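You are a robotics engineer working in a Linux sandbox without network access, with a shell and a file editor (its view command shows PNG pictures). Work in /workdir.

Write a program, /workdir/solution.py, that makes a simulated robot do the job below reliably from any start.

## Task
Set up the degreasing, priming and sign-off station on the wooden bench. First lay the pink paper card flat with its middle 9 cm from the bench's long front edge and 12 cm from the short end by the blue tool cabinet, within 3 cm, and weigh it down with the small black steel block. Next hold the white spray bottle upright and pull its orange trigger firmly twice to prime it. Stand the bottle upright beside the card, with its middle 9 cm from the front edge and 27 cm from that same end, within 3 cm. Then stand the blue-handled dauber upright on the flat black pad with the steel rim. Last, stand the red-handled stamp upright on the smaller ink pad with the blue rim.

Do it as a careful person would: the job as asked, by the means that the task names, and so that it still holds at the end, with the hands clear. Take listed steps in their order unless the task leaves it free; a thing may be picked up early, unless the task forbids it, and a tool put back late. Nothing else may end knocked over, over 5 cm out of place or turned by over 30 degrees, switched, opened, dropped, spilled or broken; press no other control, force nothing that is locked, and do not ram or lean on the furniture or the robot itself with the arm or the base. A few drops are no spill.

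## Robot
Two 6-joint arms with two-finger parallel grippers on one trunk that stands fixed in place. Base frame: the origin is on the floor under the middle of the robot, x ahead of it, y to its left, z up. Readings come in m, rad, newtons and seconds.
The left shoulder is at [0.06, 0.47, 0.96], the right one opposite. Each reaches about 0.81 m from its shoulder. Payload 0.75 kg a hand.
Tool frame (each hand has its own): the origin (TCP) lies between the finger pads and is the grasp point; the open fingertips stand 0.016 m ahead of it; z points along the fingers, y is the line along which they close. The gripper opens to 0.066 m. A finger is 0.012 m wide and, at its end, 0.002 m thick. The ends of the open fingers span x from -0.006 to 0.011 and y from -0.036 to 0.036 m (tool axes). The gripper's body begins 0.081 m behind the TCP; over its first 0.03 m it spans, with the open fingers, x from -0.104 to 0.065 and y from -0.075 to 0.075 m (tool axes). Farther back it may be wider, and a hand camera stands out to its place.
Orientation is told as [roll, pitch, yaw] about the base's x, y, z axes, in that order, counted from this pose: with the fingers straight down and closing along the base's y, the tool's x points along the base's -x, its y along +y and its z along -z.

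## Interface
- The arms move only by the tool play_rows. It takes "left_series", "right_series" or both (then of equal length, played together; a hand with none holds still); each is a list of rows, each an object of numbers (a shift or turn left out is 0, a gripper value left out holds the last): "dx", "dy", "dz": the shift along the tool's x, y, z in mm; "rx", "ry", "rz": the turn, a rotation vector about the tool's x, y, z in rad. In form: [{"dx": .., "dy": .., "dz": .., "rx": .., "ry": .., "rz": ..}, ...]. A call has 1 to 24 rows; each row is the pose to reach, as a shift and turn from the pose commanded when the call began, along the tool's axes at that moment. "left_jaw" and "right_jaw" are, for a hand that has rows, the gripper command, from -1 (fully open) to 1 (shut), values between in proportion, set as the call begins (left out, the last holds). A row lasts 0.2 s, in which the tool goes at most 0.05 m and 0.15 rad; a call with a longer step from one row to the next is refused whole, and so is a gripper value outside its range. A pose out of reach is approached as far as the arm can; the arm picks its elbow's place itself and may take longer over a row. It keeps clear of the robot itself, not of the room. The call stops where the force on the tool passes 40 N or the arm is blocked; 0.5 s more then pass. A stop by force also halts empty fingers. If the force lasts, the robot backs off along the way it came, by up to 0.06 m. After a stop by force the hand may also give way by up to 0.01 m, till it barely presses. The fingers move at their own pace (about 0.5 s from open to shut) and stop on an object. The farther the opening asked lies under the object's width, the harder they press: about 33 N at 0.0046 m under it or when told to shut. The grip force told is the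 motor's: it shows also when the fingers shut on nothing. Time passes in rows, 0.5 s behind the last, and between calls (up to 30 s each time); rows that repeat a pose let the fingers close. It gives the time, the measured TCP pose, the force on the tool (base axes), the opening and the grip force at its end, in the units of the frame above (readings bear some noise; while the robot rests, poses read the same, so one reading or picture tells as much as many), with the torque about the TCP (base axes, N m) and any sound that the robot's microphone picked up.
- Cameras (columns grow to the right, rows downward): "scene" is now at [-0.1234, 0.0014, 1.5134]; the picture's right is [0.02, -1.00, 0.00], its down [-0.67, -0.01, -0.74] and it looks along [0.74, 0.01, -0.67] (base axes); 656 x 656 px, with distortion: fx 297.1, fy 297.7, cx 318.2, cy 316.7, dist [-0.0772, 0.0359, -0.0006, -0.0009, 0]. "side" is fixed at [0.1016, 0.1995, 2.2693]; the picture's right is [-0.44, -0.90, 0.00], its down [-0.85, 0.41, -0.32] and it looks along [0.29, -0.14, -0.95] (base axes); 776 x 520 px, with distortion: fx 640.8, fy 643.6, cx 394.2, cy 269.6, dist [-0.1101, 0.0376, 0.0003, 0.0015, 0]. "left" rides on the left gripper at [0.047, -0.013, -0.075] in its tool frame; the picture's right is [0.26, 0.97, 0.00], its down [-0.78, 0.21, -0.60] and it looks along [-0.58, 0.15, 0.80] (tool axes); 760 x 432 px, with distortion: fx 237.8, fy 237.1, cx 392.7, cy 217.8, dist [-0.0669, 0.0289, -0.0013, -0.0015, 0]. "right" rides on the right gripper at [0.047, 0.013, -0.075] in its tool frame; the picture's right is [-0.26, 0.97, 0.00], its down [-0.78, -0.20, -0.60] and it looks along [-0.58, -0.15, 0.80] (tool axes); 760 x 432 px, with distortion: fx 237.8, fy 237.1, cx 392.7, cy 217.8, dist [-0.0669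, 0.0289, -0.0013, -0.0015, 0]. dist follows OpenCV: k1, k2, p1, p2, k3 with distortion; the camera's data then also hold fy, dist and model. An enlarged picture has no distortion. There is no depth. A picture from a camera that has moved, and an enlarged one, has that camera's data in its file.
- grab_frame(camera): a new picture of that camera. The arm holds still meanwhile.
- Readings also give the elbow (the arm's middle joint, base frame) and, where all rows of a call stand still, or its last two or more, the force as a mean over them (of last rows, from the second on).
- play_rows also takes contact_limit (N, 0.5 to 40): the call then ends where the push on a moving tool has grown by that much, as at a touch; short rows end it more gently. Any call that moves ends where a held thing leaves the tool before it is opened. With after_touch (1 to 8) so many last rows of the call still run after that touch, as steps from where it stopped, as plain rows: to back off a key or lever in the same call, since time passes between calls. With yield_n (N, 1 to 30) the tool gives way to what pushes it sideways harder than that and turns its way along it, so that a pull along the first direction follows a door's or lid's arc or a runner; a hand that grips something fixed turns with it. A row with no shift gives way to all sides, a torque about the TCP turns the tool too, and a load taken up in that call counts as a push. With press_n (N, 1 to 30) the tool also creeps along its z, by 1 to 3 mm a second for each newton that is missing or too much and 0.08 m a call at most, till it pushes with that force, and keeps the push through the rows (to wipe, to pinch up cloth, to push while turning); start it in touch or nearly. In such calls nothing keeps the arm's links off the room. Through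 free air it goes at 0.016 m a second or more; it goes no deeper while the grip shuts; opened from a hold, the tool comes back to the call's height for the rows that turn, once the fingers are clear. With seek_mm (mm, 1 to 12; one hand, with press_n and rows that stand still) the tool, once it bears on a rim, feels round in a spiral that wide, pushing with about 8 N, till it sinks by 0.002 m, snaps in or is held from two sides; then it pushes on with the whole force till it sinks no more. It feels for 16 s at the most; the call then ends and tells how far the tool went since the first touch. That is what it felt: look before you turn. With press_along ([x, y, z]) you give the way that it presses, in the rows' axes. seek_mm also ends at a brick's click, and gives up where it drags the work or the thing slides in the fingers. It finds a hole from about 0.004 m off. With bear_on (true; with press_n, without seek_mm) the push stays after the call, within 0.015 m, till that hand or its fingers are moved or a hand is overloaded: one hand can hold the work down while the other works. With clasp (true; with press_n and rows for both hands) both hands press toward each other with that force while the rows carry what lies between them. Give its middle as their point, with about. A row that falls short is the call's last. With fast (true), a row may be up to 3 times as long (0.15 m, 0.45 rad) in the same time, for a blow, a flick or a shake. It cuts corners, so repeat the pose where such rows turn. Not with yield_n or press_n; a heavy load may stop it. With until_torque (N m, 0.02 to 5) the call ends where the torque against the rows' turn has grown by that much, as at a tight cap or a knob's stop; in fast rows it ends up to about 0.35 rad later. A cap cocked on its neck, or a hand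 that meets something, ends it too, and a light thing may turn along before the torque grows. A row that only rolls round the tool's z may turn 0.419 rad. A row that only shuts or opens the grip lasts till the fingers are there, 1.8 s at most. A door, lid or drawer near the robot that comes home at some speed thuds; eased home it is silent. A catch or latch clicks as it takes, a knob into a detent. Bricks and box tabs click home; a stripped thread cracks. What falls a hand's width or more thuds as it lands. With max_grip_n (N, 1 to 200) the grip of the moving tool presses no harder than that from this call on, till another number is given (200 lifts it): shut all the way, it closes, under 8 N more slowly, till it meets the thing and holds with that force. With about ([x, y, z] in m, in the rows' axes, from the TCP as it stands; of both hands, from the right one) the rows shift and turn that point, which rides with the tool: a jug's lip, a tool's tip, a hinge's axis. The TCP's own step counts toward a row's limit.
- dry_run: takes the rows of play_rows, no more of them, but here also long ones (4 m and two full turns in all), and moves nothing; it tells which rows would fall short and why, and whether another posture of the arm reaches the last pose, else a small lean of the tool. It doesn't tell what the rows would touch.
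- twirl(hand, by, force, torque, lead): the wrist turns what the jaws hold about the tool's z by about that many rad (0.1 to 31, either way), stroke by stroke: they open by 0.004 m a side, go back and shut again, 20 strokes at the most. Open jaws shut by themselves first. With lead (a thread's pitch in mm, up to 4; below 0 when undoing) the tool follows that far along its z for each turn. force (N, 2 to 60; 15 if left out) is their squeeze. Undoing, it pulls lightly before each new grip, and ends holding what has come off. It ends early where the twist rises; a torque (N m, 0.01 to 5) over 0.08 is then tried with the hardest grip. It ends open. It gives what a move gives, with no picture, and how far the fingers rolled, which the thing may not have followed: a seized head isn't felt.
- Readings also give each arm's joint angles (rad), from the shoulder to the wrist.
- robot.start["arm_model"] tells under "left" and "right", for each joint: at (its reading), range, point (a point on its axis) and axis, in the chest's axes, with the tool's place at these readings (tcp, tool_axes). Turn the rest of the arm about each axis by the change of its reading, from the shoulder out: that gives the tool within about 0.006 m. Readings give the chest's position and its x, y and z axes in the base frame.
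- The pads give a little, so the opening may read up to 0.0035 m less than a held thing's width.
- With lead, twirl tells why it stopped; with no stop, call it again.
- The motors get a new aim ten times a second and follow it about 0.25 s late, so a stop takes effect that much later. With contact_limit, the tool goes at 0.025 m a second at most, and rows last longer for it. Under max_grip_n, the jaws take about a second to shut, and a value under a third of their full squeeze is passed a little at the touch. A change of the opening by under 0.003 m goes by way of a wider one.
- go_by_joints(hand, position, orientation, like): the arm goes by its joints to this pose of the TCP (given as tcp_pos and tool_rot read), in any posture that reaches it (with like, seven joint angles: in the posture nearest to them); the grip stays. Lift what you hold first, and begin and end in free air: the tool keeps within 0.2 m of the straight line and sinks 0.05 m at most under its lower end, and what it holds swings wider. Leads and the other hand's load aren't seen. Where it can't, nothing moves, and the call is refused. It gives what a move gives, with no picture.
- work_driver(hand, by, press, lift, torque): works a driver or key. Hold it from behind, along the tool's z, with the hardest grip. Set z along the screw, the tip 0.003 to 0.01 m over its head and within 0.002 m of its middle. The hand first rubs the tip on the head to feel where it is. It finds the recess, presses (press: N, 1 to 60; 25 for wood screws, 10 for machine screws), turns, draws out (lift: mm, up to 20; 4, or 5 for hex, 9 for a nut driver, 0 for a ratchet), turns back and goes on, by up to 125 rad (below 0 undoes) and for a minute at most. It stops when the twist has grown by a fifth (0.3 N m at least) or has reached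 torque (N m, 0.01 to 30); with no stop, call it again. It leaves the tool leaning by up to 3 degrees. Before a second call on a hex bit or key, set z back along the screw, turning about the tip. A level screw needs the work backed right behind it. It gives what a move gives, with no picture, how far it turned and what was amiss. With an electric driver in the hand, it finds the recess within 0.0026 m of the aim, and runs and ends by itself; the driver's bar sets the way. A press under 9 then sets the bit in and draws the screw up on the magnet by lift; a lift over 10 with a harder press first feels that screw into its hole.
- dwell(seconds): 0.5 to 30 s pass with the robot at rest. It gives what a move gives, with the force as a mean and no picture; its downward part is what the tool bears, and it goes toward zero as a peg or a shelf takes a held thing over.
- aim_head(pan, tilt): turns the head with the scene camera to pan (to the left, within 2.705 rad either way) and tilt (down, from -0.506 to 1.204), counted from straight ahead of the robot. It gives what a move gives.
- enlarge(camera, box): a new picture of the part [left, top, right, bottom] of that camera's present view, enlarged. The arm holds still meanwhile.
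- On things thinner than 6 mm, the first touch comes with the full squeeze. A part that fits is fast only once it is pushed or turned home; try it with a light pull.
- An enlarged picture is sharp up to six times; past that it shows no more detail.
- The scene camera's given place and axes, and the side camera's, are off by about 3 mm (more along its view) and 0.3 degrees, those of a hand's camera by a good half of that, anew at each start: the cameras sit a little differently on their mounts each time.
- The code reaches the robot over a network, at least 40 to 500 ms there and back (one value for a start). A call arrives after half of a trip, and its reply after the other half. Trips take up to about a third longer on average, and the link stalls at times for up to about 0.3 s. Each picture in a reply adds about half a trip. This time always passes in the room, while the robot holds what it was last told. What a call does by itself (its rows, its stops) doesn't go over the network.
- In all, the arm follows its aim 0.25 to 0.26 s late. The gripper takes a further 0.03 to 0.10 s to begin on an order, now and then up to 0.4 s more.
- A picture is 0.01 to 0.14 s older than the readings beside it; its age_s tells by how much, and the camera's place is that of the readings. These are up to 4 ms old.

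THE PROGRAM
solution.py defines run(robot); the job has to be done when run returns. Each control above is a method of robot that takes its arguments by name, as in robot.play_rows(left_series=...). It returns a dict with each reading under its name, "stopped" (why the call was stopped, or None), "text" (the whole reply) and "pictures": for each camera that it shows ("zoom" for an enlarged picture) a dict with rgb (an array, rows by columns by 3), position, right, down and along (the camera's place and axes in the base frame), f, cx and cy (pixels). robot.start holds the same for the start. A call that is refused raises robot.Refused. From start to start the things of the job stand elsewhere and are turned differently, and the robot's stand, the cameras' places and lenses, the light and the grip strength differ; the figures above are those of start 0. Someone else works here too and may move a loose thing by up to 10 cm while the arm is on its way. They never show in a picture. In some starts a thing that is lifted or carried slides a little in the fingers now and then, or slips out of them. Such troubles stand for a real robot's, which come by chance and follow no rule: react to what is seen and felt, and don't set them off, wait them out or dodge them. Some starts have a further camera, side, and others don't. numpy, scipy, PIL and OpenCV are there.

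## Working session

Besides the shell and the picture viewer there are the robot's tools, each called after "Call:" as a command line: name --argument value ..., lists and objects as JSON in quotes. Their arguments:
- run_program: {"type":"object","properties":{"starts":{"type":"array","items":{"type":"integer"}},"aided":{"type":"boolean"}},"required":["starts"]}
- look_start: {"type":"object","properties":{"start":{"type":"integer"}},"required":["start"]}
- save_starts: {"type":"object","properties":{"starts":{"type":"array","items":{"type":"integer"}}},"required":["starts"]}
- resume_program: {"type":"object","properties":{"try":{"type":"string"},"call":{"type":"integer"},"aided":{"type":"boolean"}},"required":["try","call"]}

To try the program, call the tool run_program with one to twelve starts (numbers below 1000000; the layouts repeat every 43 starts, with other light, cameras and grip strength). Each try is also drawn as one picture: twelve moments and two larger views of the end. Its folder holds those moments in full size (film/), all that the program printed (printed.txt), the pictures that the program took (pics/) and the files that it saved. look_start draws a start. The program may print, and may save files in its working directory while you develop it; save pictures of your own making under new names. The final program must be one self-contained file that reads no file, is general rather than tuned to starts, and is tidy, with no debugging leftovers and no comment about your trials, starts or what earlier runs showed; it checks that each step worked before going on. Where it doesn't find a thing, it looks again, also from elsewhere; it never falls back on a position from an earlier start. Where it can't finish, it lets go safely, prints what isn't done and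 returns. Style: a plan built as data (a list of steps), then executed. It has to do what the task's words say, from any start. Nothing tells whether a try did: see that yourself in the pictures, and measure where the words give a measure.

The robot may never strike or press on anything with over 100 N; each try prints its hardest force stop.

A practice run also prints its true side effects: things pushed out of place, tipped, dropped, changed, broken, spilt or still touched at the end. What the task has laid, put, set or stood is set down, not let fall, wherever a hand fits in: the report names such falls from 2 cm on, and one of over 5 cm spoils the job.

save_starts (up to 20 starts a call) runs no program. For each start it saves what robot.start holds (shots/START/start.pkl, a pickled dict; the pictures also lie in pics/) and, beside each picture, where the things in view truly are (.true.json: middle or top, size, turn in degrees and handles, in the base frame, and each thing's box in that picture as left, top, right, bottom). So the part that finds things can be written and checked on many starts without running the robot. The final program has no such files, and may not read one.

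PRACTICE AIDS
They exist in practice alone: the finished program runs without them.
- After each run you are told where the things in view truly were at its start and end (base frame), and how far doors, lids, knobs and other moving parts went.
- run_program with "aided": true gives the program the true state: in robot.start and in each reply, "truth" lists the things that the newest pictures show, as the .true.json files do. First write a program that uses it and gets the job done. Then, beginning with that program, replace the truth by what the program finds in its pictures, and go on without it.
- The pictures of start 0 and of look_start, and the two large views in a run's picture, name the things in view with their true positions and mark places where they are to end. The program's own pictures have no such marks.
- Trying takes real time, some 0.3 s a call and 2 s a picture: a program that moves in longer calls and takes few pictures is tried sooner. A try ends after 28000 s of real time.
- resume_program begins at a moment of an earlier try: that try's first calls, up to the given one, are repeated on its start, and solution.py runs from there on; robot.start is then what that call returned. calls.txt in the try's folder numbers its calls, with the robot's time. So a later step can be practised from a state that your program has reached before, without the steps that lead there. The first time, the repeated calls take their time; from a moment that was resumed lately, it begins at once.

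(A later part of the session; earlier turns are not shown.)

```bash
cd /workdir; cat dev/p3_things.py dev/p4_arm.py
```

```text
# ---------------------------------------------------------------- things

PLAIN_COLOURS = ("drab", "white")


@dataclass(eq=False)
class Thing:
    """A loose thing, described in its own frame, whose origin is the middle of its foot.

    parts: (colour, convex hull), from the bottom up.  boxes: (x range, y range, z range) that bound it.
    mark: (colour, height, width) of the patch by which it is first spotted.
    first_seen: where it stood at first.  home: where it is to go back to, once the robot has taken it.
    """
    name: str
    parts: list
    boxes: list
    mark: tuple
    symmetry: float = np.pi
    pose: Pose = None
    first_seen: Pose = None
    home: Pose = None

    def __post_init__(self):
        self.points = np.vstack([hull for _, hull in self.parts])
        self.height = self.points[:, 2].max()
        self.radius = length(self.points[:, :2]).max()
        self.flat, self.tall = self.height < 0.02, self.height > 0.2
        step = 0.012 if self.flat else 0.025
        self.skin = np.vstack([corners(*(np.linspace(low, high, int((high - low) / step) + 2) for low, high in box))
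                               for box in self.boxes])

    def hulls(self, pose=None):
        return [(pose or self.pose).apply(hull) for _, hull in self.parts]

    def blocks(self, pose=None):
        return [Block.spanning(pose or self.pose, *box) for box in self.boxes]

    def foot(self, pose=None):
        return Block.spanning(pose or self.pose, *self.boxes[0])


@dataclass
class Block:
    """A box that the arms must keep out of."""
    pose: Pose
    half: np.ndarray

    @staticmethod
    def spanning(frame, *ranges):
        return Block(frame * Pose(np.mean(ranges, axis=1)), np.ptp(ranges, axis=1) / 2)

    def distance(self, points):
        beyond = np.abs((points - self.pose.p) @ self.pose.R) - self.half
        return length(np.maximum(beyond, 0)) + np.minimum(beyond.max(-1), 0)

    def spacing(self, other):
        """The gap between two upright boxes seen from above; below zero, how far they overlap."""
        axes = np.hstack([self.pose.R[:2, :2], other.pose.R[:2, :2]])
        extent = sum(np.abs(axes.T @ box.pose.R[:2, :2]) @ box.half[:2] for box in (self, other))
        return (np.abs((other.pose.p - self.pose.p)[:2] @ axes) - extent).max()


def centred(size_x, size_y, bottom, top):
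    return (-size_x / 2, size_x / 2), (-size_y / 2, size_y / 2), (bottom, top)


def profile(outline, width):
    """A flat part of the bottle, from its outline in x and z."""
    return np.array([(x, y, z) for x, z in outline for y in (-width / 2, width / 2)])


def make_things():
    things = [
        Thing("card", [("pink", slab(0.127, 0.076, 0, 0.001))], [centred(0.127, 0.076, 0, 0.002)],
              ("pink", 0.001, 0.06)),
        Thing("bottle",
              [("white", rings((0, 0.047, 0.024), (0.01, 0.053, 0.029), (0.105, 0.053, 0.029), (0.13, 0.043, 0.026),
                               (0.186, 0.014))),
               ("white", rings((0.186, 0.0135), (0.213, 0.0135))),
               ("orange", profile([(0.030, 0.248), (0.040, 0.248), (0.047, 0.225), (0.040, 0.225)], 0.012)),
               ("orange", profile([(0.040, 0.225), (0.047, 0.225), (0.044, 0.201), (0.038, 0.201)], 0.012)),
               ("orange", rings((0.211, 0.0165), (0.229, 0.0165))),
               ("orange", rings((0.229, 0.011), (0.24, 0.011))),
               ("orange", profile([(0.044, 0.251), (0.058, 0.251), (0.058, 0.267), (0.044, 0.267)], 0.016)),
               ("white", profile([(-0.042, 0.23), (-0.035, 0.262), (-0.027, 0.269), (0.044, 0.27), (0.044, 0.248)],
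                                 0.026))],
              [centred(0.106, 0.058, 0, 0.13), centred(0.076, 0.048, 0.13, 0.16), centred(0.05, 0.036, 0.16, 0.185),
               centred(0.03, 0.03, 0.185, 0.23), ((0.034, 0.047), (-0.007, 0.007), (0.2, 0.25)),
               ((-0.042, 0.058), (-0.014, 0.014), (0.232, 0.27))],
              ("orange", 0.22, 0.024), symmetry=2 * np.pi),
        Thing("stamp",
              [("drab", slab(0.062, 0.03, 0, 0.022, 0.003)), ("red", rings((0.022, 0.0075), (0.058, 0.0075))),
               ("red", rings((0.055, 0.008), (0.061, 0.013), (0.071, 0.013), (0.077, 0.007)))],
              [centred(0.062, 0.03, 0, 0.023), centred(0.015, 0.015, 0.023, 0.056),
               centred(0.024, 0.024, 0.056, 0.078)],
              ("red", 0.066, 0.02)),
        Thing("dauber",
              [("drab", np.vstack([slab(0.038, 0.028, 0, 0.011), slab(0.042, 0.032, 0.011, 0.02, 0.001)])),
               ("blue", rings((0.02, 0.0108), (0.078, 0.0108), (0.083, 0.007)))],
              [centred(0.042, 0.032, 0, 0.022), centred(0.021, 0.021, 0.022, 0.085)], ("blue", 0.07, 0.018)),
        Thing("ink pad",
              [("blue", slab(0.09, 0.06, 0.001, 0.01, 0.003)), ("drab", slab(0.08, 0.05, 0.012, 0.013))],
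              [centred(0.09, 0.06, 0, 0.014)], ("blue", 0.01, 0.09)),
        Thing("primer pad",
              [(None, slab(0.1, 0.08, 0.001, 0.014, 0.003)), ("drab", slab(0.092, 0.072, 0.014, 0.019))],
              [centred(0.1, 0.08, 0, 0.019)], ("dark", 0.018, 0.07)),
        Thing("block",
              [("drab", np.vstack([slab(0.04, 0.03, 0.003, 0.022, 0.003), slab(0.034, 0.024, 0, 0.025)]))],
              [centred(0.04, 0.03, 0, 0.025)], ("dark", 0.014, 0.028)),
    ]
    return {thing.name: thing for thing in things}


class Silhouette:
    """Compares the picture around one place with how a thing would look there."""
    PIXELS = 26000

    def __init__(self, view, thing, pose, bench, others=(), slack=0.02):
        self.thing, self.eye = thing, view.pose.p
        offsets = pose.apply(thing.points) - self.eye
        along = unit(unit(offsets).mean(0))
        right = unit(np.cross(pose.R[:, 2] + [1e-3, 0, 0], along))
        self.axes = np.column_stack([right, np.cross(along, right), along])
        local = offsets @ self.axes
        depth = np.maximum(local[:, 2:], 0.03)
        self.low = np.clip(((local[:, :2] - slack) / depth).min(0), -1.5, 0)
        span = np.clip(((local[:, :2] + slack) / depth).max(0), 0, 1.5) - self.low
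        self.focal = np.sqrt(self.PIXELS / span.prod())
        u, v = np.meshgrid(*(low + np.arange(int(size * self.focal)) / self.focal for low, size in zip(self.low, span)))
        rays = np.stack([u, v, np.ones_like(u)], -1) @ self.axes.T
        self.colours, self.seen = view.balanced(self.eye + rays)
        behind = bench.inverse().apply(self.eye + rays * (bench.p[2] - self.eye[2]) / np.minimum(rays[..., 2:], -1e-3))
        self.on_bench = (behind[..., 0] > 0.002) & (behind[..., 1] > 0.002) & (behind[..., 0] < OVEN_FRONT - 0.005)
        self.nearest = np.full(u.shape, np.inf, np.float32)
        hulls = [hull for other in others if other.height > 0.005 for hull in other.hulls()]
        for hull in sorted(hulls, key=self.range_of, reverse=True):
            self.paint(self.nearest, hull, self.range_of(hull))
        self.cues, self.telling = [], []
        self.gains = np.zeros((len(thing.parts) + 1, *u.shape), np.float32)
        for gain, (colour, hull) in zip(self.gains[1:], thing.parts):
            self.cues.append(cue(colour, self.colours) if colour else np.full(u.shape, 0.5))
            visible = self.seen & (self.nearest > self.range_of(pose.apply(hull)) + (0.2 if thing.flat else 0.0))
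            gain[:] = (2 * self.cues[-1] - 1) * visible
            if colour in PLAIN_COLOURS:
                visible &= self.on_bench & np.isinf(self.nearest)
                gain[:] = 0.5 * np.where(visible, gain, np.minimum(gain, 0))
            self.telling.append(visible)
        self.index = np.arange(u.size)
        ranges = [self.range_of(hull) for hull in thing.hulls(pose)]
        self.order = range(len(ranges)) if thing.flat else np.argsort(ranges)[::-1].tolist()

    def range_of(self, hull):
        return float(length(hull.mean(0) - self.eye))

    def paint(self, image, hull, value):
        local = (hull - self.eye) @ self.axes
        if local[:, 2].min() > 0.005:
            pixels = np.clip((local[:, :2] / local[:, 2:] - self.low) * self.focal, -3e3, 3e3)
            cv2.fillConvexPoly(image, cv2.convexHull((pixels * 16).astype(np.int32)), value, shift=4)

    def labels(self, pose):
        labels = np.zeros(self.seen.shape, np.uint8)
        hulls = self.thing.hulls(pose)
        for number in self.order:
            self.paint(labels, hulls[number], number + 1)
        return labels

    def score(self, pose):
        return self.gains.ravel()[self.labels(pose).ravel() * np.int64(self.index.size) + self.index].sum()

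    def climb(self, pose, twists, scales, reach=0.06):
        """Tries the twists, in ever smaller steps, for as long as they make the thing fit better."""
        start, best = pose.p, self.score(pose)
        moves = [sign * twist for twist in twists for sign in (1, -1)]
        for scale in scales:
            for _ in range(12):
                before = best
                for move in moves:
                    trial = pose.nudged(move * scale)
                    score = self.score(trial) if length(trial.p - start) < reach else -np.inf
                    if score > best:
                        best, pose = score, trial
                if best == before:
                    break
        return best, pose

    def sighting(self, pose):
        labels = self.labels(pose)
        samples = {}
        for number, (colour, _) in enumerate(self.thing.parts):
            values = self.cues[number][(labels == number + 1) & self.telling[number]]
            samples[colour] = np.r_[samples.get(colour, []), values]
        area = max((labels > 0).sum(), 1)
        shares = [values.mean() for colour, values in samples.items() if colour and len(values) > 0.04 * area]
        halo = (cv2.dilate(labels, np.ones((17, 17))) > 0) & (cv2.dilate(labels, np.ones((7, 7))) == 0)
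        halo &= self.seen & np.isinf(self.nearest) & (self.on_bench | (self.thing.mark[0] != "dark"))
        spill = cue(self.thing.mark[0], self.colours[halo]).mean() if halo.sum() > 20 else 0.0
        return Sighting(pose, min(shares, default=0.0) - spill, sum(map(len, samples.values())) / area)


@dataclass
class Sighting:
    """A pose, how well the thing there explains the picture (1 at best), and what part of it is in view."""
    pose: Pose
    fit: float
    in_view: float


SLIDES = np.array([[1, 0, 0, 0, 0, 0], [0, 1, 0, 0, 0, 0], [0.7, 0.7, 0, 0, 0, 0], [0.7, -0.7, 0, 0, 0, 0],
                   [0, 0, 0, 0, 0, 30]]) * 0.001


def fit_thing(view, thing, guess, bench, others, any_turn=False):
    """Where near the guess the thing best fits the picture. A view from beside it does not tell how far off it is."""
    slides = SLIDES
    if thing.tall and view.pose.p[2] < guess.p[2] + 2 * thing.height:
        slides = np.array([np.r_[unit(np.cross(UP, guess.p - view.pose.p)) * 0.001, 0, 0, 0], SLIDES[-1]])
    silhouette = Silhouette(view, thing, guess, bench, others)
    turns, reach = (0.0, np.pi / 2) if thing.flat else (0.0,), 0.03
    if any_turn:
        turns, reach = np.arange(0, thing.symmetry, np.pi / 4), 0.06
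    starts = [silhouette.climb(guess.nudged(np.r_[0, 0, 0, UP * angle]), slides, (8, 3), reach) for angle in turns]
    pose = max(starts, key=lambda start: start[0])[1]
    silhouette = Silhouette(view, thing, pose, bench, others, slack=0.012)
    return silhouette.sighting(silhouette.climb(pose, slides, (3, 1.2, 0.5), 0.012)[1])


def spot(view, thing, bench, others):
    """Places where the picture shows a patch like the thing's mark: near its old place, if that is known."""
    colour, height, width = thing.mark
    cell = 0.003
    xs, ys = np.arange(-0.03, 0.33, cell), np.arange(-0.01, 0.98, cell)
    points = level_grid(bench.shifted(UP * height), xs, ys)
    colours, seen = view.covered([hull for other in others for hull in other.hulls()], 2).balanced(points)
    like = cue(colour, colours) * seen
    size = int(width / cell) | 1
    strength = cv2.blur(like, (size, size)) - 0.7 * cv2.blur(like, (2 * size + 1, 2 * size + 1))
    strength[(xs < 0.0) | (xs > 0.32)] = strength[:, ys < 0.005] = 0
    if thing.pose:
        strength[length((points - thing.pose.p)[..., :2]) > 0.15] = 0
    places = []
    while len(places) < 4 and strength.max() > 0.04:
        place = points[np.unravel_index(strength.argmax(), strength.shape)]
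        places.append(place - UP * height)
        strength[length(points - place) < max(width, 0.03)] = 0
    return places


# ---------------------------------------------------------------- arms

OPEN = 0.066
FINGERTIP = np.array([0.003, 0.0, 0.016])
RIGHT_CAMERA = np.array([0.047, 0.0127, -0.0755])
# Cross-sections of a finger: z, x from, x to, thickness.
FINGER_SECTIONS = ((0.016, -0.002, 0.008, 0.002), (-0.037, -0.017, 0.028, 0.027), (-0.06, -0.021, 0.032, 0.032),
                   (-0.075, -0.024, 0.034, 0.032))
# Spheres that bound the hand: x, y, z, radius. A finger's y counts from its pad.
FINGER_SPHERES = np.array(
    [(0.003, 0.002, 0.013, 0.003), (0.003, 0.0045, 0.004, 0.005)]
    + [(x, r, z, r) for z, r, xs in ((-0.008, 0.006, (-0.002, 0.009)), (-0.022, 0.008, (-0.005, 0.014)),
                                     (-0.038, 0.011, (-0.007, 0.018)), (-0.058, 0.012, (-0.011, 0.004, 0.02)))
       for x in xs])
HAND_SPHERES = np.array(
    [(x, y, -0.09, 0.022) for x in (-0.012, 0.018) for y in (-0.06, -0.03, 0.0, 0.03, 0.06)]
    + [(0.049, y, -0.083, 0.018) for y in (-0.013, 0.013)]
    + [(-0.088, 0, -0.125, 0.036), (-0.045, 0, -0.12, 0.022)]
    + [(0, 0, -0.125, 0.032), (0, 0, -0.16, 0.035), (0, 0, -0.2, 0.042)])


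def finger_spheres(gap):
    one = FINGER_SPHERES + [0, gap / 2, 0, 0]
    return np.vstack([one, one * [1, -1, 1, 1]])


def finger_hulls(gap):
    return [np.vstack([corners((low, high), (side * gap / 2, side * (gap / 2 + thickness)), (z,))
                       for z, low, high, thickness in FINGER_SECTIONS]) for side in (1, -1)]


def tool_turn(heading, tilt, camera_on_top):
    """The fingers lean `tilt` from straight down toward `heading` and close along a level line."""
    return turn(UP * heading) @ turn([0, -tilt, 0]) @ FINGERS_DOWN @ turn(UP * np.pi * camera_on_top)


def between(start, end, step=0.004):
    """A stack of poses along the straight line from start to end, both included."""
    twist = start.twist_to(end)
    twists = np.linspace(0, twist, int(max(length(twist[:3]), 0.2 * length(twist[3:])) / step) + 2)
    return Pose(start.p + twists[:, :3], turn(twists[:, 3:]) @ start.R)


class Link:
    """The robot's controls, its latest readings, and the number of clicks that it has heard."""

    def __init__(self, robot):
        self.robot, self.readings, self.clicks = robot, robot.start, 0

    def call(self, control, **arguments):
        try:
            reply = getattr(self.robot, control)(**arguments)
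        except self.robot.Refused as refusal:
            raise Trouble(f"{control} was refused: {refusal}") from refusal
        if "left_tcp_pos" in reply:
            self.readings = reply
        self.clicks += str(reply.get("heard")).count("click")
        return reply

    def picture(self, camera, box=None):
        if box is None:
            return View(self.call("grab_frame", camera=camera)["pictures"][camera])
        return View(self.call("enlarge", camera=camera, box=box)["pictures"]["zoom"])


class Arm:
    """One arm. Its joints and poses are the true ones: the readings, put right by what its camera has shown."""
    LOW = np.array([-0.9, -0.75, 0.5, -2.6, 0.22, -2.96])
    HIGH = np.array([1.7, 1.15, 2.4, 2.6, 1.85, 2.96])
    FRICTION_LAG = np.array([3, 12, 8, 5, 4, 4.5]) * 0.001
    GIVE = np.array([0.0, 5.5, 6, 20, 12, 0.0]) * 0.001
    REST = np.array([-0.3, -0.6, 1.85, 0.0, 1.6, 0.0])

    def __init__(self, link, side):
        self.link, self.side = link, side
        self.mirror = np.diag([1.0, -1.0 if side == "left" else 1.0, 1.0])
        start = link.readings
        model = start["arm_model"][side]
        _, shoulder, _, elbow, _, wrist, _ = np.array(model["point"])
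        self.shoulder = shoulder + start["chest position"]
        self.upper, self.fore = length(elbow - shoulder), length(wrist - elbow)
        self.hand = length(model["tcp"] - wrist)
        self.crook = np.arccos(unit(elbow - shoulder) @ unit(wrist - elbow)) - model["at"][3]
        self.mount = Pose(self.mirror @ RIGHT_CAMERA, self.read_pose().R.T @ View(start["pictures"][side]).pose.R)
        self.error = np.zeros(9)
        self.error_spread = np.diag(np.repeat([0.012, 0.04, 0.006], 3) ** 2)
        self.command, self.slack = self.joints, np.zeros(6)
        self.last_fix, self.camera_ys = np.full(6, np.inf), []
        self.wood = WOOD_TINT * 230
        self.held, self.grip, self.held_gap, self.slid = None, None, 0.0, 0.0

    # Kinematics. The left arm is the mirror image of the right one.

    def chain(self, joints):
        """Elbow, wrist and tool places from the shoulder, and the tool's axes, for one or many sets of joints."""
        q = np.atleast_2d(joints)
        forearm = Rotation.from_euler("ZY", np.c_[q[:, 0], q[:, 1] + q[:, 2]])
        elbow = Rotation.from_euler("ZY", np.c_[q[:, 0], q[:, 1] - self.crook]).apply(UP * self.upper)
        wrist = elbow + forearm.apply(UP * self.fore)
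        axes = (forearm * Rotation.from_euler("ZYZ", q[:, 3:])).as_matrix()
        tcp = wrist + axes[:, :, 2] * self.hand
        return elbow @ self.mirror, wrist @ self.mirror, tcp @ self.mirror, self.mirror @ axes @ self.mirror

    def bare_pose(self, joints):
        _, _, tcp, axes = self.chain(joints)
        return Pose(self.shoulder + tcp[0], axes[0])

    def bare_joints(self, poses):
        """One set of joints for each pose of a stack."""
        axes = self.mirror @ poses.R.reshape(-1, 3, 3) @ self.mirror
        wrist = (poses.p - self.shoulder) @ self.mirror - self.hand * axes[:, :, 2]
        reach = length(wrist)
        bend = np.arccos(np.clip((reach ** 2 - self.upper ** 2 - self.fore ** 2) / (2 * self.upper * self.fore), -1, 1))
        heading = np.arctan2(wrist[:, 1], wrist[:, 0])
        lean = (np.arccos(wrist[:, 2] / reach)
                - np.arctan2(self.fore * np.sin(bend), self.upper + self.fore * np.cos(bend)))
        w = Rotation.from_euler("ZY", np.c_[heading, lean + bend]).inv().as_matrix() @ axes
        return np.c_[heading, lean + self.crook, bend - self.crook, np.arctan2(w[:, 1, 2], w[:, 0, 2]),
                     np.arccos(np.clip(w[:, 2, 2], -1, 1)), np.arctan2(w[:, 2, 1], -w[:, 2, 0])]

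    def pose_at(self, joints):
        return self.bare_pose(joints).shifted(self.error[6:])

    def joints_for(self, poses):
        return self.bare_joints(poses.shifted(-self.error[6:]))

    def rates(self, joints):
        """The tool's twist for a turn of each joint."""
        here = self.bare_pose(joints)
        return np.array([here.twist_to(self.bare_pose(joints + step)) for step in np.eye(6) * 1e-4]).T / 1e-4

    def leeway(self, joints):
        """How far the joints are from the ends of their ranges."""
        read = joints - self.error[:6]
        return np.minimum(read - self.LOW, self.HIGH - read).min(-1)

    def trace(self, poses, leeway=-0.05):
        """The joints for a chain of poses, or None if the arm cannot follow it."""
        path = self.joints_for(poses)
        smooth = len(path) < 2 or np.abs(np.diff(path, axis=0)).max() < 0.5
        return path if smooth and self.leeway(path).min() > leeway else None

    def outward(self, poses, lean):
        """The poses, moved outward where needed so that the upper arm, now at `lean`, never rises under a load."""
        joints = self.joints_for(poses)
        wrists = self.chain(joints)[1]
        slant = np.maximum.accumulate(np.maximum(joints[:, 1], lean)) - self.crook
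        drop = self.upper * np.cos(slant) - wrists[:, 2]
        reach = self.upper * np.sin(slant) + np.sqrt(np.maximum(self.fore ** 2 - drop ** 2, 0))
        return poses.shifted(wrists * [1, 1, 0] * (reach / length(wrists[:, :2]) - 1)[:, None])

    def spheres(self, joints, extra=np.empty((0, 4))):
        """Middles and radii of spheres about the links, the hand and `extra` ones in the tool's frame."""
        elbow, wrist, tcp, axes = self.chain(joints)
        on_tool = np.vstack([HAND_SPHERES, extra])
        upper = elbow[:, None] * np.linspace(0.4, 0.8, 3)[:, None]
        fore = elbow[:, None] + (wrist - elbow)[:, None] * np.linspace(0, 0.85, 6)[:, None]
        middles = np.concatenate([upper, fore, tcp[:, None] + on_tool[:, :3] @ axes.transpose(0, 2, 1)], axis=1)
        return middles + self.shoulder + self.error[6:], np.r_[np.full(9, 0.048), on_tool[:, 3]]

    # Readings.

    def read_pose(self):
        readings = self.link.readings
        axes = Rotation.from_euler("xyz", readings[f"{self.side}_tool_rot"]).as_matrix() @ FINGERS_DOWN
        return Pose(np.array(readings[f"{self.side}_tcp_pos"]), axes)

    @property
    def joints(self):
        return self.bare_joints(self.read_pose())[0] + self.error[:6]

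    @property
    def pose(self):
        return self.pose_at(self.joints)

    @property
    def gap(self):
        return max(self.link.readings[f"{self.side}_finger_gap"], 0.0)

    @property
    def at_rest(self):
        return np.abs(self.joints - self.REST).max() < 0.2

    @property
    def strayed(self):
        """How far the joints have turned since a picture last showed where the hand is."""
        return np.abs(self.joints - self.last_fix).max()

    @property
    def sag(self):
        """By how much the joints' aims lead them, apart from friction: this is what bears a load."""
        return self.command - self.slack - (self.joints - self.error[:6])

    def friction_lag(self, joints):
        """By how much each joint trails its aim when it turns back, and when it turns forward."""
        back = -self.FRICTION_LAG
        back[1] = self.FRICTION_LAG[1] - np.clip(0.08 * length(self.chain(joints)[2][0, :2]), 0.024, 0.046)
        return back, self.FRICTION_LAG

    def bearing(self, weight):
        """The sag with which the arm bears this weight where it is now."""
        return weight * self.GIVE * self.rates(self.joints)[2]

    def track_load(self):
        """Keeps the held thing's pose up to date, and makes sure that it is still there."""
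        thing = self.held
        if thing:
            thing.pose = self.pose * self.grip.inverse()
            if self.gap < 0.4 * self.held_gap:
                self.held = None
                raise Trouble(f"the {thing.name} slipped out of the hand")

    def picture(self):
        """A picture from the hand, placed where the hand is thought to be."""
        view = self.link.picture(self.side)
        view.pose, view.wood = self.pose * self.mount, self.wood
        return view.covered([self.pose.apply(hull) for hull in finger_hulls(self.gap)])

    def align_camera(self, view):
        """Puts the camera's sideways place on the hand right, if the picture shows both fingertips' inner edges."""
        outward, edges = np.arange(-0.008, 0.006, 0.0002), []
        for side in 1, -1:
            lines = corners((0.001,), side * (self.gap / 2 + outward), (0.014, 0.012, 0.01)).reshape(-1, 3, 3)
            red = view.balanced(self.pose.apply(lines))[0][..., 0].mean(1)
            fall = red[:-8] - red[8:]
            if fall.max() < 0.15 or red[:fall.argmax() + 1].min() < 0.35:
                return
            edges.append(outward[fall.argmax() + 4])
        if -0.005 < sum(edges) < 0.001:
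            self.camera_ys.append(self.mount.p[1] - (edges[0] - edges[1]) / 2)
            self.mount.p[1] = np.median(self.camera_ys)

    def look(self, grain, clutter):
        """A picture from the hand, whose place is put right by the bench's grain if the picture shows enough of it.

        `clutter` are the hulls of things that may hide the bench.
        """
        view, joints, expected = self.picture(), self.joints, self.pose
        bare = view.covered(clutter)
        bare.balance_on(grain.bench)
        view.wood = self.wood = bare.wood
        self.align_camera(view)
        view.pose = bare.pose = expected * self.mount
        matched = grain.match(bare, expected)
        if matched is None:
            return view
        (found, covariance), travel = matched, np.minimum(np.abs(joints - self.last_fix), 1.0)
        spread = self.error_spread + np.diag(np.r_[(0.002 + 0.006 * travel) * [1, 1, 1, 2, 2, 2], [0.001] * 3] ** 2)
        rates = np.c_[self.rates(joints), np.eye(6, 3)]
        gain = spread @ rates.T @ np.linalg.inv(rates @ spread @ rates.T + covariance)
        self.error = self.error + gain @ expected.twist_to(found)
        self.error_spread, self.last_fix = spread - gain @ rates @ spread, self.joints
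        self.track_load()
        return view.placed(self.pose * self.mount)

    # Moves.

    def play(self, path, speed=0.2, sag=None):
        """Follows a path of joints from where the arm is. Gives the reason if it was stopped, else None.

        The aims lead the joints by their friction and by the present sag, which changes to `sag` if that is given.
        """
        path = np.vstack([self.joints, path]) - self.error[:6]
        _, _, tcp, axes = self.chain(path)
        turned = Rotation.from_matrix(axes[1:] @ axes[:-1].transpose(0, 2, 1)).magnitude()
        rows_needed = np.max([length(np.diff(tcp, axis=0)) / (0.2 * speed), turned / min(0.12, speed),
                              np.abs(np.diff(path, axis=0)).max(1) / 0.2], axis=0)
        progress = np.r_[0, np.cumsum(rows_needed + 1e-6)]
        count = max(int(progress[-1]) + 1, 2 if sag is None else 6)
        marks = np.linspace(0, progress[-1], count + 1)[1:]
        steps = np.array([np.interp(marks, progress, joint) for joint in path.T]).T
        for chunk in np.array_split(steps, (count + 21) // 22):
            previous, slack, aims = self.joints - self.error[:6], self.slack, [self.command]
            for step, lead in zip(chunk, np.linspace(self.sag, self.sag if sag is None else sag, len(chunk) + 1)[1:]):
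                slack, previous = np.clip(slack + 6 * (step - previous), *self.friction_lag(step)), step
                stride = self.bare_pose(aims[-1]).twist_to(self.bare_pose(step + lead + slack))
                parts = int(max(length(stride[:3]) / 0.046, length(stride[3:]) / 0.14)) + 1
                aims += list(np.linspace(aims[-1], step + lead + slack, parts + 1)[1:])
            for first in range(1, len(aims), 24):
                reason = self.send(aims[first:first + 24], slack)
                if reason:
                    return reason
        return None

    def send(self, aims, slack):
        """Plays one row for each set of joint aims. Gives the reason if the call was stopped, else None."""
        origin = self.bare_pose(self.command).inverse()
        rows = [dict(zip(("dx", "dy", "dz", "rx", "ry", "rz"), np.r_[row.p * 1000, turn_vector(row.R)].tolist()))
                for row in (origin * self.bare_pose(aim) for aim in aims)]
        reply = self.link.call("play_rows", **{f"{self.side}_series": rows})
        reason = reply["stopped"] or next((key for key in reply if "out of reach" in key), None)
        self.command, self.slack = (self.joints - self.error[:6], np.zeros(6)) if reason else (aims[-1], slack)
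        self.track_load()
        return reason

    def follow(self, path, speed=0.2, sag=None):
        reason = self.play(path, speed, sag)
        if reason:
            raise Trouble(f"the {self.side} arm was stopped: {reason}")

    def line_to(self, pose):
        path = self.trace(between(self.pose, pose), leeway=-0.08)
        if path is None:
            raise Trouble(f"the {self.side} arm cannot go straight there")
        return path[1:]

    def move(self, pose, speed=0.06, sag=None):
        self.follow(self.line_to(pose), speed, sag)

    def settle(self, pose, within, blocked_at=0.03):
        """Goes straight to the pose and corrects until it is that near, along x, y and z. Backs off if blocked."""
        start, sag = self.pose, self.sag
        for attempt in range(4):
            self.move(pose)
            miss = self.pose.p - pose.p
            if length(miss / within) < 1:
                return
            if length(miss) > blocked_at + 0.003 * attempt:
                self.move(start, sag=sag)
                raise Trouble(f"something is in the way of the {self.side} hand")

    def set_gap(self, gap):
        self.link.call("play_rows", **{f"{self.side}_series": [{}], f"{self.side}_jaw": 1 - 2 * gap / OPEN})
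```

```bash
cd /workdir; cat dev/p5_room.py
```

```text
# ---------------------------------------------------------------- the room

GOOD_FIT = 0.4
NOTABLE_SHIFT = 0.012
FREE_MARGIN = 0.025
SEEN, HIDDEN, GONE = "seen", "hidden", "gone"


class Room:
    """What is known of the bench and of the things on it, and where that leaves the arms free to go."""

    def __init__(self, robot):
        self.link = Link(robot)
        self.arms = {side: Arm(self.link, side) for side in ("left", "right")}
        self.things = make_things()
        self.head = View(robot.start["pictures"]["scene"])
        self.bench, self.grain = None, None
        self.fixed = [("trunk", Block.spanning(Pose(np.zeros(3)), *TRUNK))]
        self.random = np.random.default_rng(1)
        self.finished, self.given_up, self.setbacks, self.pulls = [], [], Counter(), 0

    def other(self, arm):
        return self.arms["left" if arm.side == "right" else "right"]

    def holder(self, thing):
        return next((arm for arm in self.arms.values() if arm.held is thing), None)

    def known(self, *but):
        """The things whose places are known."""
        return [thing for thing in self.things.values() if thing.pose is not None and thing not in but]

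    def missing(self):
        return [thing for thing in self.things.values() if thing.pose is None]

    def loose(self, *but):
        return [thing for thing in self.known(*but) if not self.holder(thing)]

    def obstacles(self, *but):
        """Names and boxes of all that is in the room, apart from the arms."""
        return self.fixed + [(thing.name, block) for thing in self.known(*but) for block in thing.blocks()]

    # Looking.

    def zoom(self, points):
        """An enlarged picture of these points from the head, with the arms marked as hiding what is behind them."""
        pixels = self.head.project(points)
        half = np.clip(np.ptp(pixels, axis=0).max() / 2, 54, 320)
        middle = np.clip((pixels.min(0) + pixels.max(0)) / 2, half, np.array(self.head.rgb.shape[1::-1]) - half)
        view = self.link.picture("scene", [int(edge) for edge in (*(middle - half), *(middle + half))])
        for arm in self.arms.values():
            self.hide(view, arm)
        if self.bench:
            view.balance_on(self.bench)
        return view

    @staticmethod
    def hide(view, arm):
        middles, radii = arm.spheres(arm.joints, finger_spheres(arm.gap))
        depths = (middles[0] - view.pose.p) @ view.pose.R[:, 2]
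        for pixel, radius, depth in zip(view.project(middles[0]), radii + 0.012, depths):
            if depth > radius:
                cv2.circle(view.hidden, pixel.astype(int).tolist(), int(view.focal[0] * radius / depth), 1, -1)

    def zoom_on_bench(self, start=0.0, end=0.88):
        return self.zoom(self.bench.apply(corners((-0.02, 0.3), (start - 0.01, end), (0.0,))))

    def find_bench(self):
        for pan, tilt in (None, None), (0.0, 0.75), (-0.2, 0.85), (0.2, 0.65):
            if pan is not None:
                self.link.call("aim_head", pan=pan, tilt=tilt)
                self.head = self.link.picture("scene")
            try:
                return find_bench(self.zoom(corners(*WORK_SPACE)))
            except Trouble:
                continue
        raise Trouble("the bench was not found")

    def survey(self):
        """Draws both arms back, then finds the bench, maps its grain and finds the things."""
        for arm in self.arms.values():
            arm.follow([np.r_[arm.joints[0], arm.REST[1:]], arm.REST])
        self.bench = self.find_bench()
        self.fixed += [(name, Block.spanning(self.bench, *ranges)) for name, ranges in FURNISHINGS.items()]
        self.grain = GrainMap(self.bench)
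        self.take_stock()

    def take_stock(self):
        """With the arms drawn back, finds all things anew from the head, and from the hands what it does not show."""
        overview = self.zoom_on_bench()
        close_views = [self.zoom_on_bench(start, start + 0.3) for start in (0.0, 0.29, 0.58)]
        for view in (*close_views, overview):
            self.grain.add(view)
        for thing in self.loose():
            thing.pose = upright([*thing.pose.p[:2], self.support(thing, thing.pose.p)], thing.pose.yaw)
        for thing in [thing for thing in self.loose() if self.recheck(overview, thing) == GONE]:
            thing.pose = None
        for thing in self.missing():
            thing.pose = self.search(overview, thing)
        for view, thing in itertools.product(close_views, self.loose()):
            if view.sample(thing.pose.apply(thing.points)[None])[1].mean() > 0.7:
                self.recheck(view, thing)
        for thing in self.missing():
            self.scout(thing)
        for thing in self.known():
            thing.first_seen = thing.first_seen or thing.pose

    def support(self, thing, place):
        """The height of whatever the thing would stand on at this place."""
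        tops = [other.height for other in self.loose(thing)
                if other.flat and not thing.flat and other.foot().distance(np.r_[place[:2], other.pose.p[2]]) < 1e-3]
        return self.bench.p[2] + max(tops, default=0.0)

    def search(self, view, thing, least_fit=0.3):
        """The pose at which the picture shows the thing, near its old one if that is known; None if there is none."""
        others, sightings = self.known(thing), []
        for place in spot(view, thing, self.bench, others):
            guess = upright([*place[:2], self.support(thing, place)], 0.0)
            sighting = fit_thing(view, thing, guess, self.bench, others, any_turn=True)
            x, y, _ = self.bench.inverse().apply(sighting.pose.p)
            in_view = sighting.in_view > (0.2 if sighting.fit > 0.6 else 0.3)
            if 0 < x < OVEN_FRONT - 0.015 and y > 0 and in_view and sighting.fit > least_fit:
                sightings.append(sighting)
        return max(sightings, key=lambda sighting: sighting.fit * np.sqrt(sighting.in_view)).pose if sightings else None

    def recheck(self, view, thing, refine=True):
        """Tells whether the thing is SEEN at about its place, HIDDEN, or GONE from there, and puts its place right.

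        Without `refine`, its place is changed only if the picture plainly shows another.
        """
        others = self.known(thing)
        silhouette = Silhouette(view, thing, thing.pose, self.bench, others, slack=0.025)
        expected = silhouette.sighting(thing.pose)
        if expected.in_view < 0.1:
            return HIDDEN
        found = fit_thing(view, thing, thing.pose, self.bench, others)
        shift = length(found.pose.p - thing.pose.p)
        better = silhouette.score(thing.pose) < 0.7 * silhouette.score(found.pose)
        plain = min(expected.in_view, found.in_view) > 0.3
        if plain and found.fit > GOOD_FIT and shift < 0.028:
            notable = shift > NOTABLE_SHIFT or abs(np.sin(found.pose.yaw - thing.pose.yaw)) > 0.5
            if refine or (better and notable and not thing.tall):
                thing.pose = found.pose
            return SEEN
        if (expected.in_view > 0.2 and expected.fit < 0.2) or (plain and (better or found.fit < GOOD_FIT)):
            return GONE
        return SEEN if expected.fit > GOOD_FIT and shift < 0.008 else HIDDEN

    def track_down(self, thing, view=None, needed=True):
        """Checks the thing's place from the head and, if it is not there, looks for it nearby, also in this view."""
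        overview = self.zoom_on_bench()
        sight = self.recheck(overview, thing)
        if sight == SEEN or (sight == HIDDEN and not view):
            return sight
        pose = self.search(overview, thing, 0.5) or (view and not thing.tall and self.search(view, thing, 0.5))
        if pose:
            thing.pose = pose
            return SEEN
        if needed or sight == GONE:
            thing.pose = None
            raise Trouble(f"the {thing.name} is no longer at its place")
        return HIDDEN

    def look(self, arm):
        return arm.look(self.grain, [hull for thing in self.known() for hull in thing.hulls()])

    def watch(self, arm, target=None, view=None):
        """Looks from the hand at what it holds and at what is near. Tells whether the target was seen.

        Raises Moved if one of the other things has changed its place.
        """
        view = view or self.look(arm)
        if arm.held and not arm.held.tall:
            self.measure_slide(view, arm)
        sight = HIDDEN
        if target:
            sight = self.recheck(view, target)
            if sight == GONE:
                sight = self.track_down(target, view)
        for thing in self.loose(target):
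            before = thing.pose.p
            if length(before - view.pose.p) < 0.32 and self.recheck(view, thing, refine=False) == GONE:
                self.track_down(thing, view, needed=False)
            if length(thing.pose.p - before) > NOTABLE_SHIFT:
                raise Moved(f"the {thing.name} is not where it was")
        return sight == SEEN

    def measure_slide(self, view, arm):
        """Notes how far the held thing has slid down in the fingers."""
        thing, slides = arm.held, np.arange(0, 0.025, 0.002)
        silhouette = Silhouette(view, thing, thing.pose, self.bench, self.known(thing), slack=0.03)
        scores = np.array([silhouette.score(thing.pose.shifted(-UP * slide)) for slide in slides])
        arm.slid = slides[np.argmax(scores >= scores.max() - 0.1 * abs(scores.max()))]

    def take_bearings(self, arm, joints):
        """Finds out where the hand truly is, from places near these joints that show it much of the bench."""
        grain = self.grain.points[::12, ::12][self.grain.known[::12, ::12] > 0]
        view = arm.picture()
        trials = joints + self.random.uniform(-0.5, 0.5, (400, 6))
        trials = trials[(arm.leeway(trials) > 0.08) & (self.clearance(arm, trials, arm.gap) > 0.06)]
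        shown = []
        for trial in trials:
            eye = arm.pose_at(trial) * arm.mount
            shown.append((view.placed(eye).sample(grain[None])[1] & (length(grain - eye.p) < 0.42)).sum())
        for trial in trials[np.argsort(shown)[:-4:-1]]:
            self.travel(arm, trial)
            self.look(arm)
            if arm.strayed < 0.1:
                return
        raise Trouble(f"the {arm.side} hand cannot tell where it is")

    def look_from(self, arm, joints):
        """Goes to these joints and looks from the hand, after taking bearings if need be."""
        for bearings_first in (False, True) if np.isfinite(arm.strayed) else (True,):
            if bearings_first:
                self.take_bearings(arm, joints)
            self.travel(arm, joints)
            view = self.look(arm)
            if arm.strayed < 0.6:
                return view
        raise Trouble(f"the {arm.side} hand cannot tell where it is")

    def scout(self, thing):
        """Looks for a thing that the head does not show from the hands, high over the bench."""
        for along, heading in itertools.product((0.15, 0.4, 0.65), (0.0, 0.7, -0.7)):
            if thing.pose is not None:
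                return
            vantage = Pose(self.bench.apply([0.03, along - 0.15 * heading, 0.33]), tool_turn(heading, 0.9, True))
            arm = min(self.arms.values(), key=lambda arm: length(arm.shoulder - vantage.p))
            joints = arm.trace(vantage, 0.0)
            if joints is not None and self.clearance(arm, joints, OPEN)[0] > FREE_MARGIN:
                arm.set_gap(OPEN)
                self.travel(arm, joints[0])
                thing.pose = self.search(self.look(arm), thing, GOOD_FIT)
                self.park(arm)

    # Keeping clear.

    def clearance(self, arm, joints, gap, near=(), moved=None):
        """How far the arm keeps from everything at each set of joints.

        The fingers may come close to what `near` names. `moved` is a thing that will have left its present place.
        """
        middles, radii = arm.spheres(joints, finger_spheres(gap))
        body = len(radii) - 2 * len(FINGER_SPHERES)
        radii[:body] += 0.003
        clear = np.full(len(middles), np.inf)
        for name, block in self.obstacles(moved, arm.held):
            part = slice(body if name in near else None)
            clear = np.minimum(clear, (block.distance(middles[:, part]) - radii[part]).min(1))
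        other = self.other(arm)
        if not other.at_rest:
            theirs, their_radii = other.spheres(other.joints, finger_spheres(other.gap))
            apart = length(middles[:, :, None] - theirs[0]) - radii[:, None] - their_radii
            clear = np.minimum(clear, apart.min((1, 2)))
        return clear

    def route(self, arm, goal):
        """A free way for the empty hand to these joints, found by growing a tree from each end."""
        start, weights = arm.joints, np.array([0.5, 0.5, 0.4, 0.15, 0.2, 0.08])
        ends = np.array([start, goal])
        end_clearances = np.minimum(self.clearance(arm, ends, arm.gap) - 0.003, FREE_MARGIN)

        def is_free(a, b):
            path = np.linspace(a, b, int(length((b - a) * weights) / 0.012) + 2)
            from_ends = length((path[:, None] - ends) * weights)
            needed = np.minimum((end_clearances + 0.15 * from_ends).min(1), FREE_MARGIN)
            return (self.clearance(arm, path, arm.gap) > needed).all()

        def branch(tree, index):
            return [] if index is None else branch(tree, tree[index][1]) + [tree[index][0]]

        def nearest(tree, joints):
            return int(np.argmin([length((node - joints) * weights) for node, _ in tree]))

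        trees, path = ([(start, None)], [(goal, None)]), [start, goal] if is_free(start, goal) else None
        for count in range(0 if path else 600):
            tree, far_tree = trees[count % 2], trees[1 - count % 2]
            aim = np.clip(ends[self.random.integers(2)] + self.random.normal(size=6) * [0.4, 0.5, 0.4, 0.7, 0.5, 0.7],
                          arm.LOW + 0.1, arm.HIGH - 0.1)
            index = nearest(tree, aim)
            stride = aim - tree[index][0]
            node = tree[index][0] + stride * min(1.0, self.random.uniform(0.04, 0.25) / length(stride * weights))
            if is_free(tree[index][0], node):
                tree.append((node, index))
                far_index = nearest(far_tree, node)
                if is_free(node, far_tree[far_index][0]):
                    path = branch(tree, len(tree) - 1) + branch(far_tree, far_index)[::-1]
                    path = path[::-1] if count % 2 else path
                    break
        if path is None:
            raise Trouble(f"no free way was found for the {arm.side} arm")
        path = np.vstack([np.linspace(a, b, 8) for a, b in zip(path, path[1:])])
        for _ in range(40 if len(path) > 8 else 0):
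            i, j = np.sort(self.random.choice(len(path), 2, replace=False))
            if is_free(path[i], path[j]):
                path[i:j + 1] = np.linspace(path[i], path[j], j - i + 1)
        return path[1:]

    def travel(self, arm, goal):
        if np.abs(arm.joints - goal).max() > 0.06:
            arm.follow(self.route(arm, goal))

    def park(self, arm):
        self.travel(arm, arm.REST)
```

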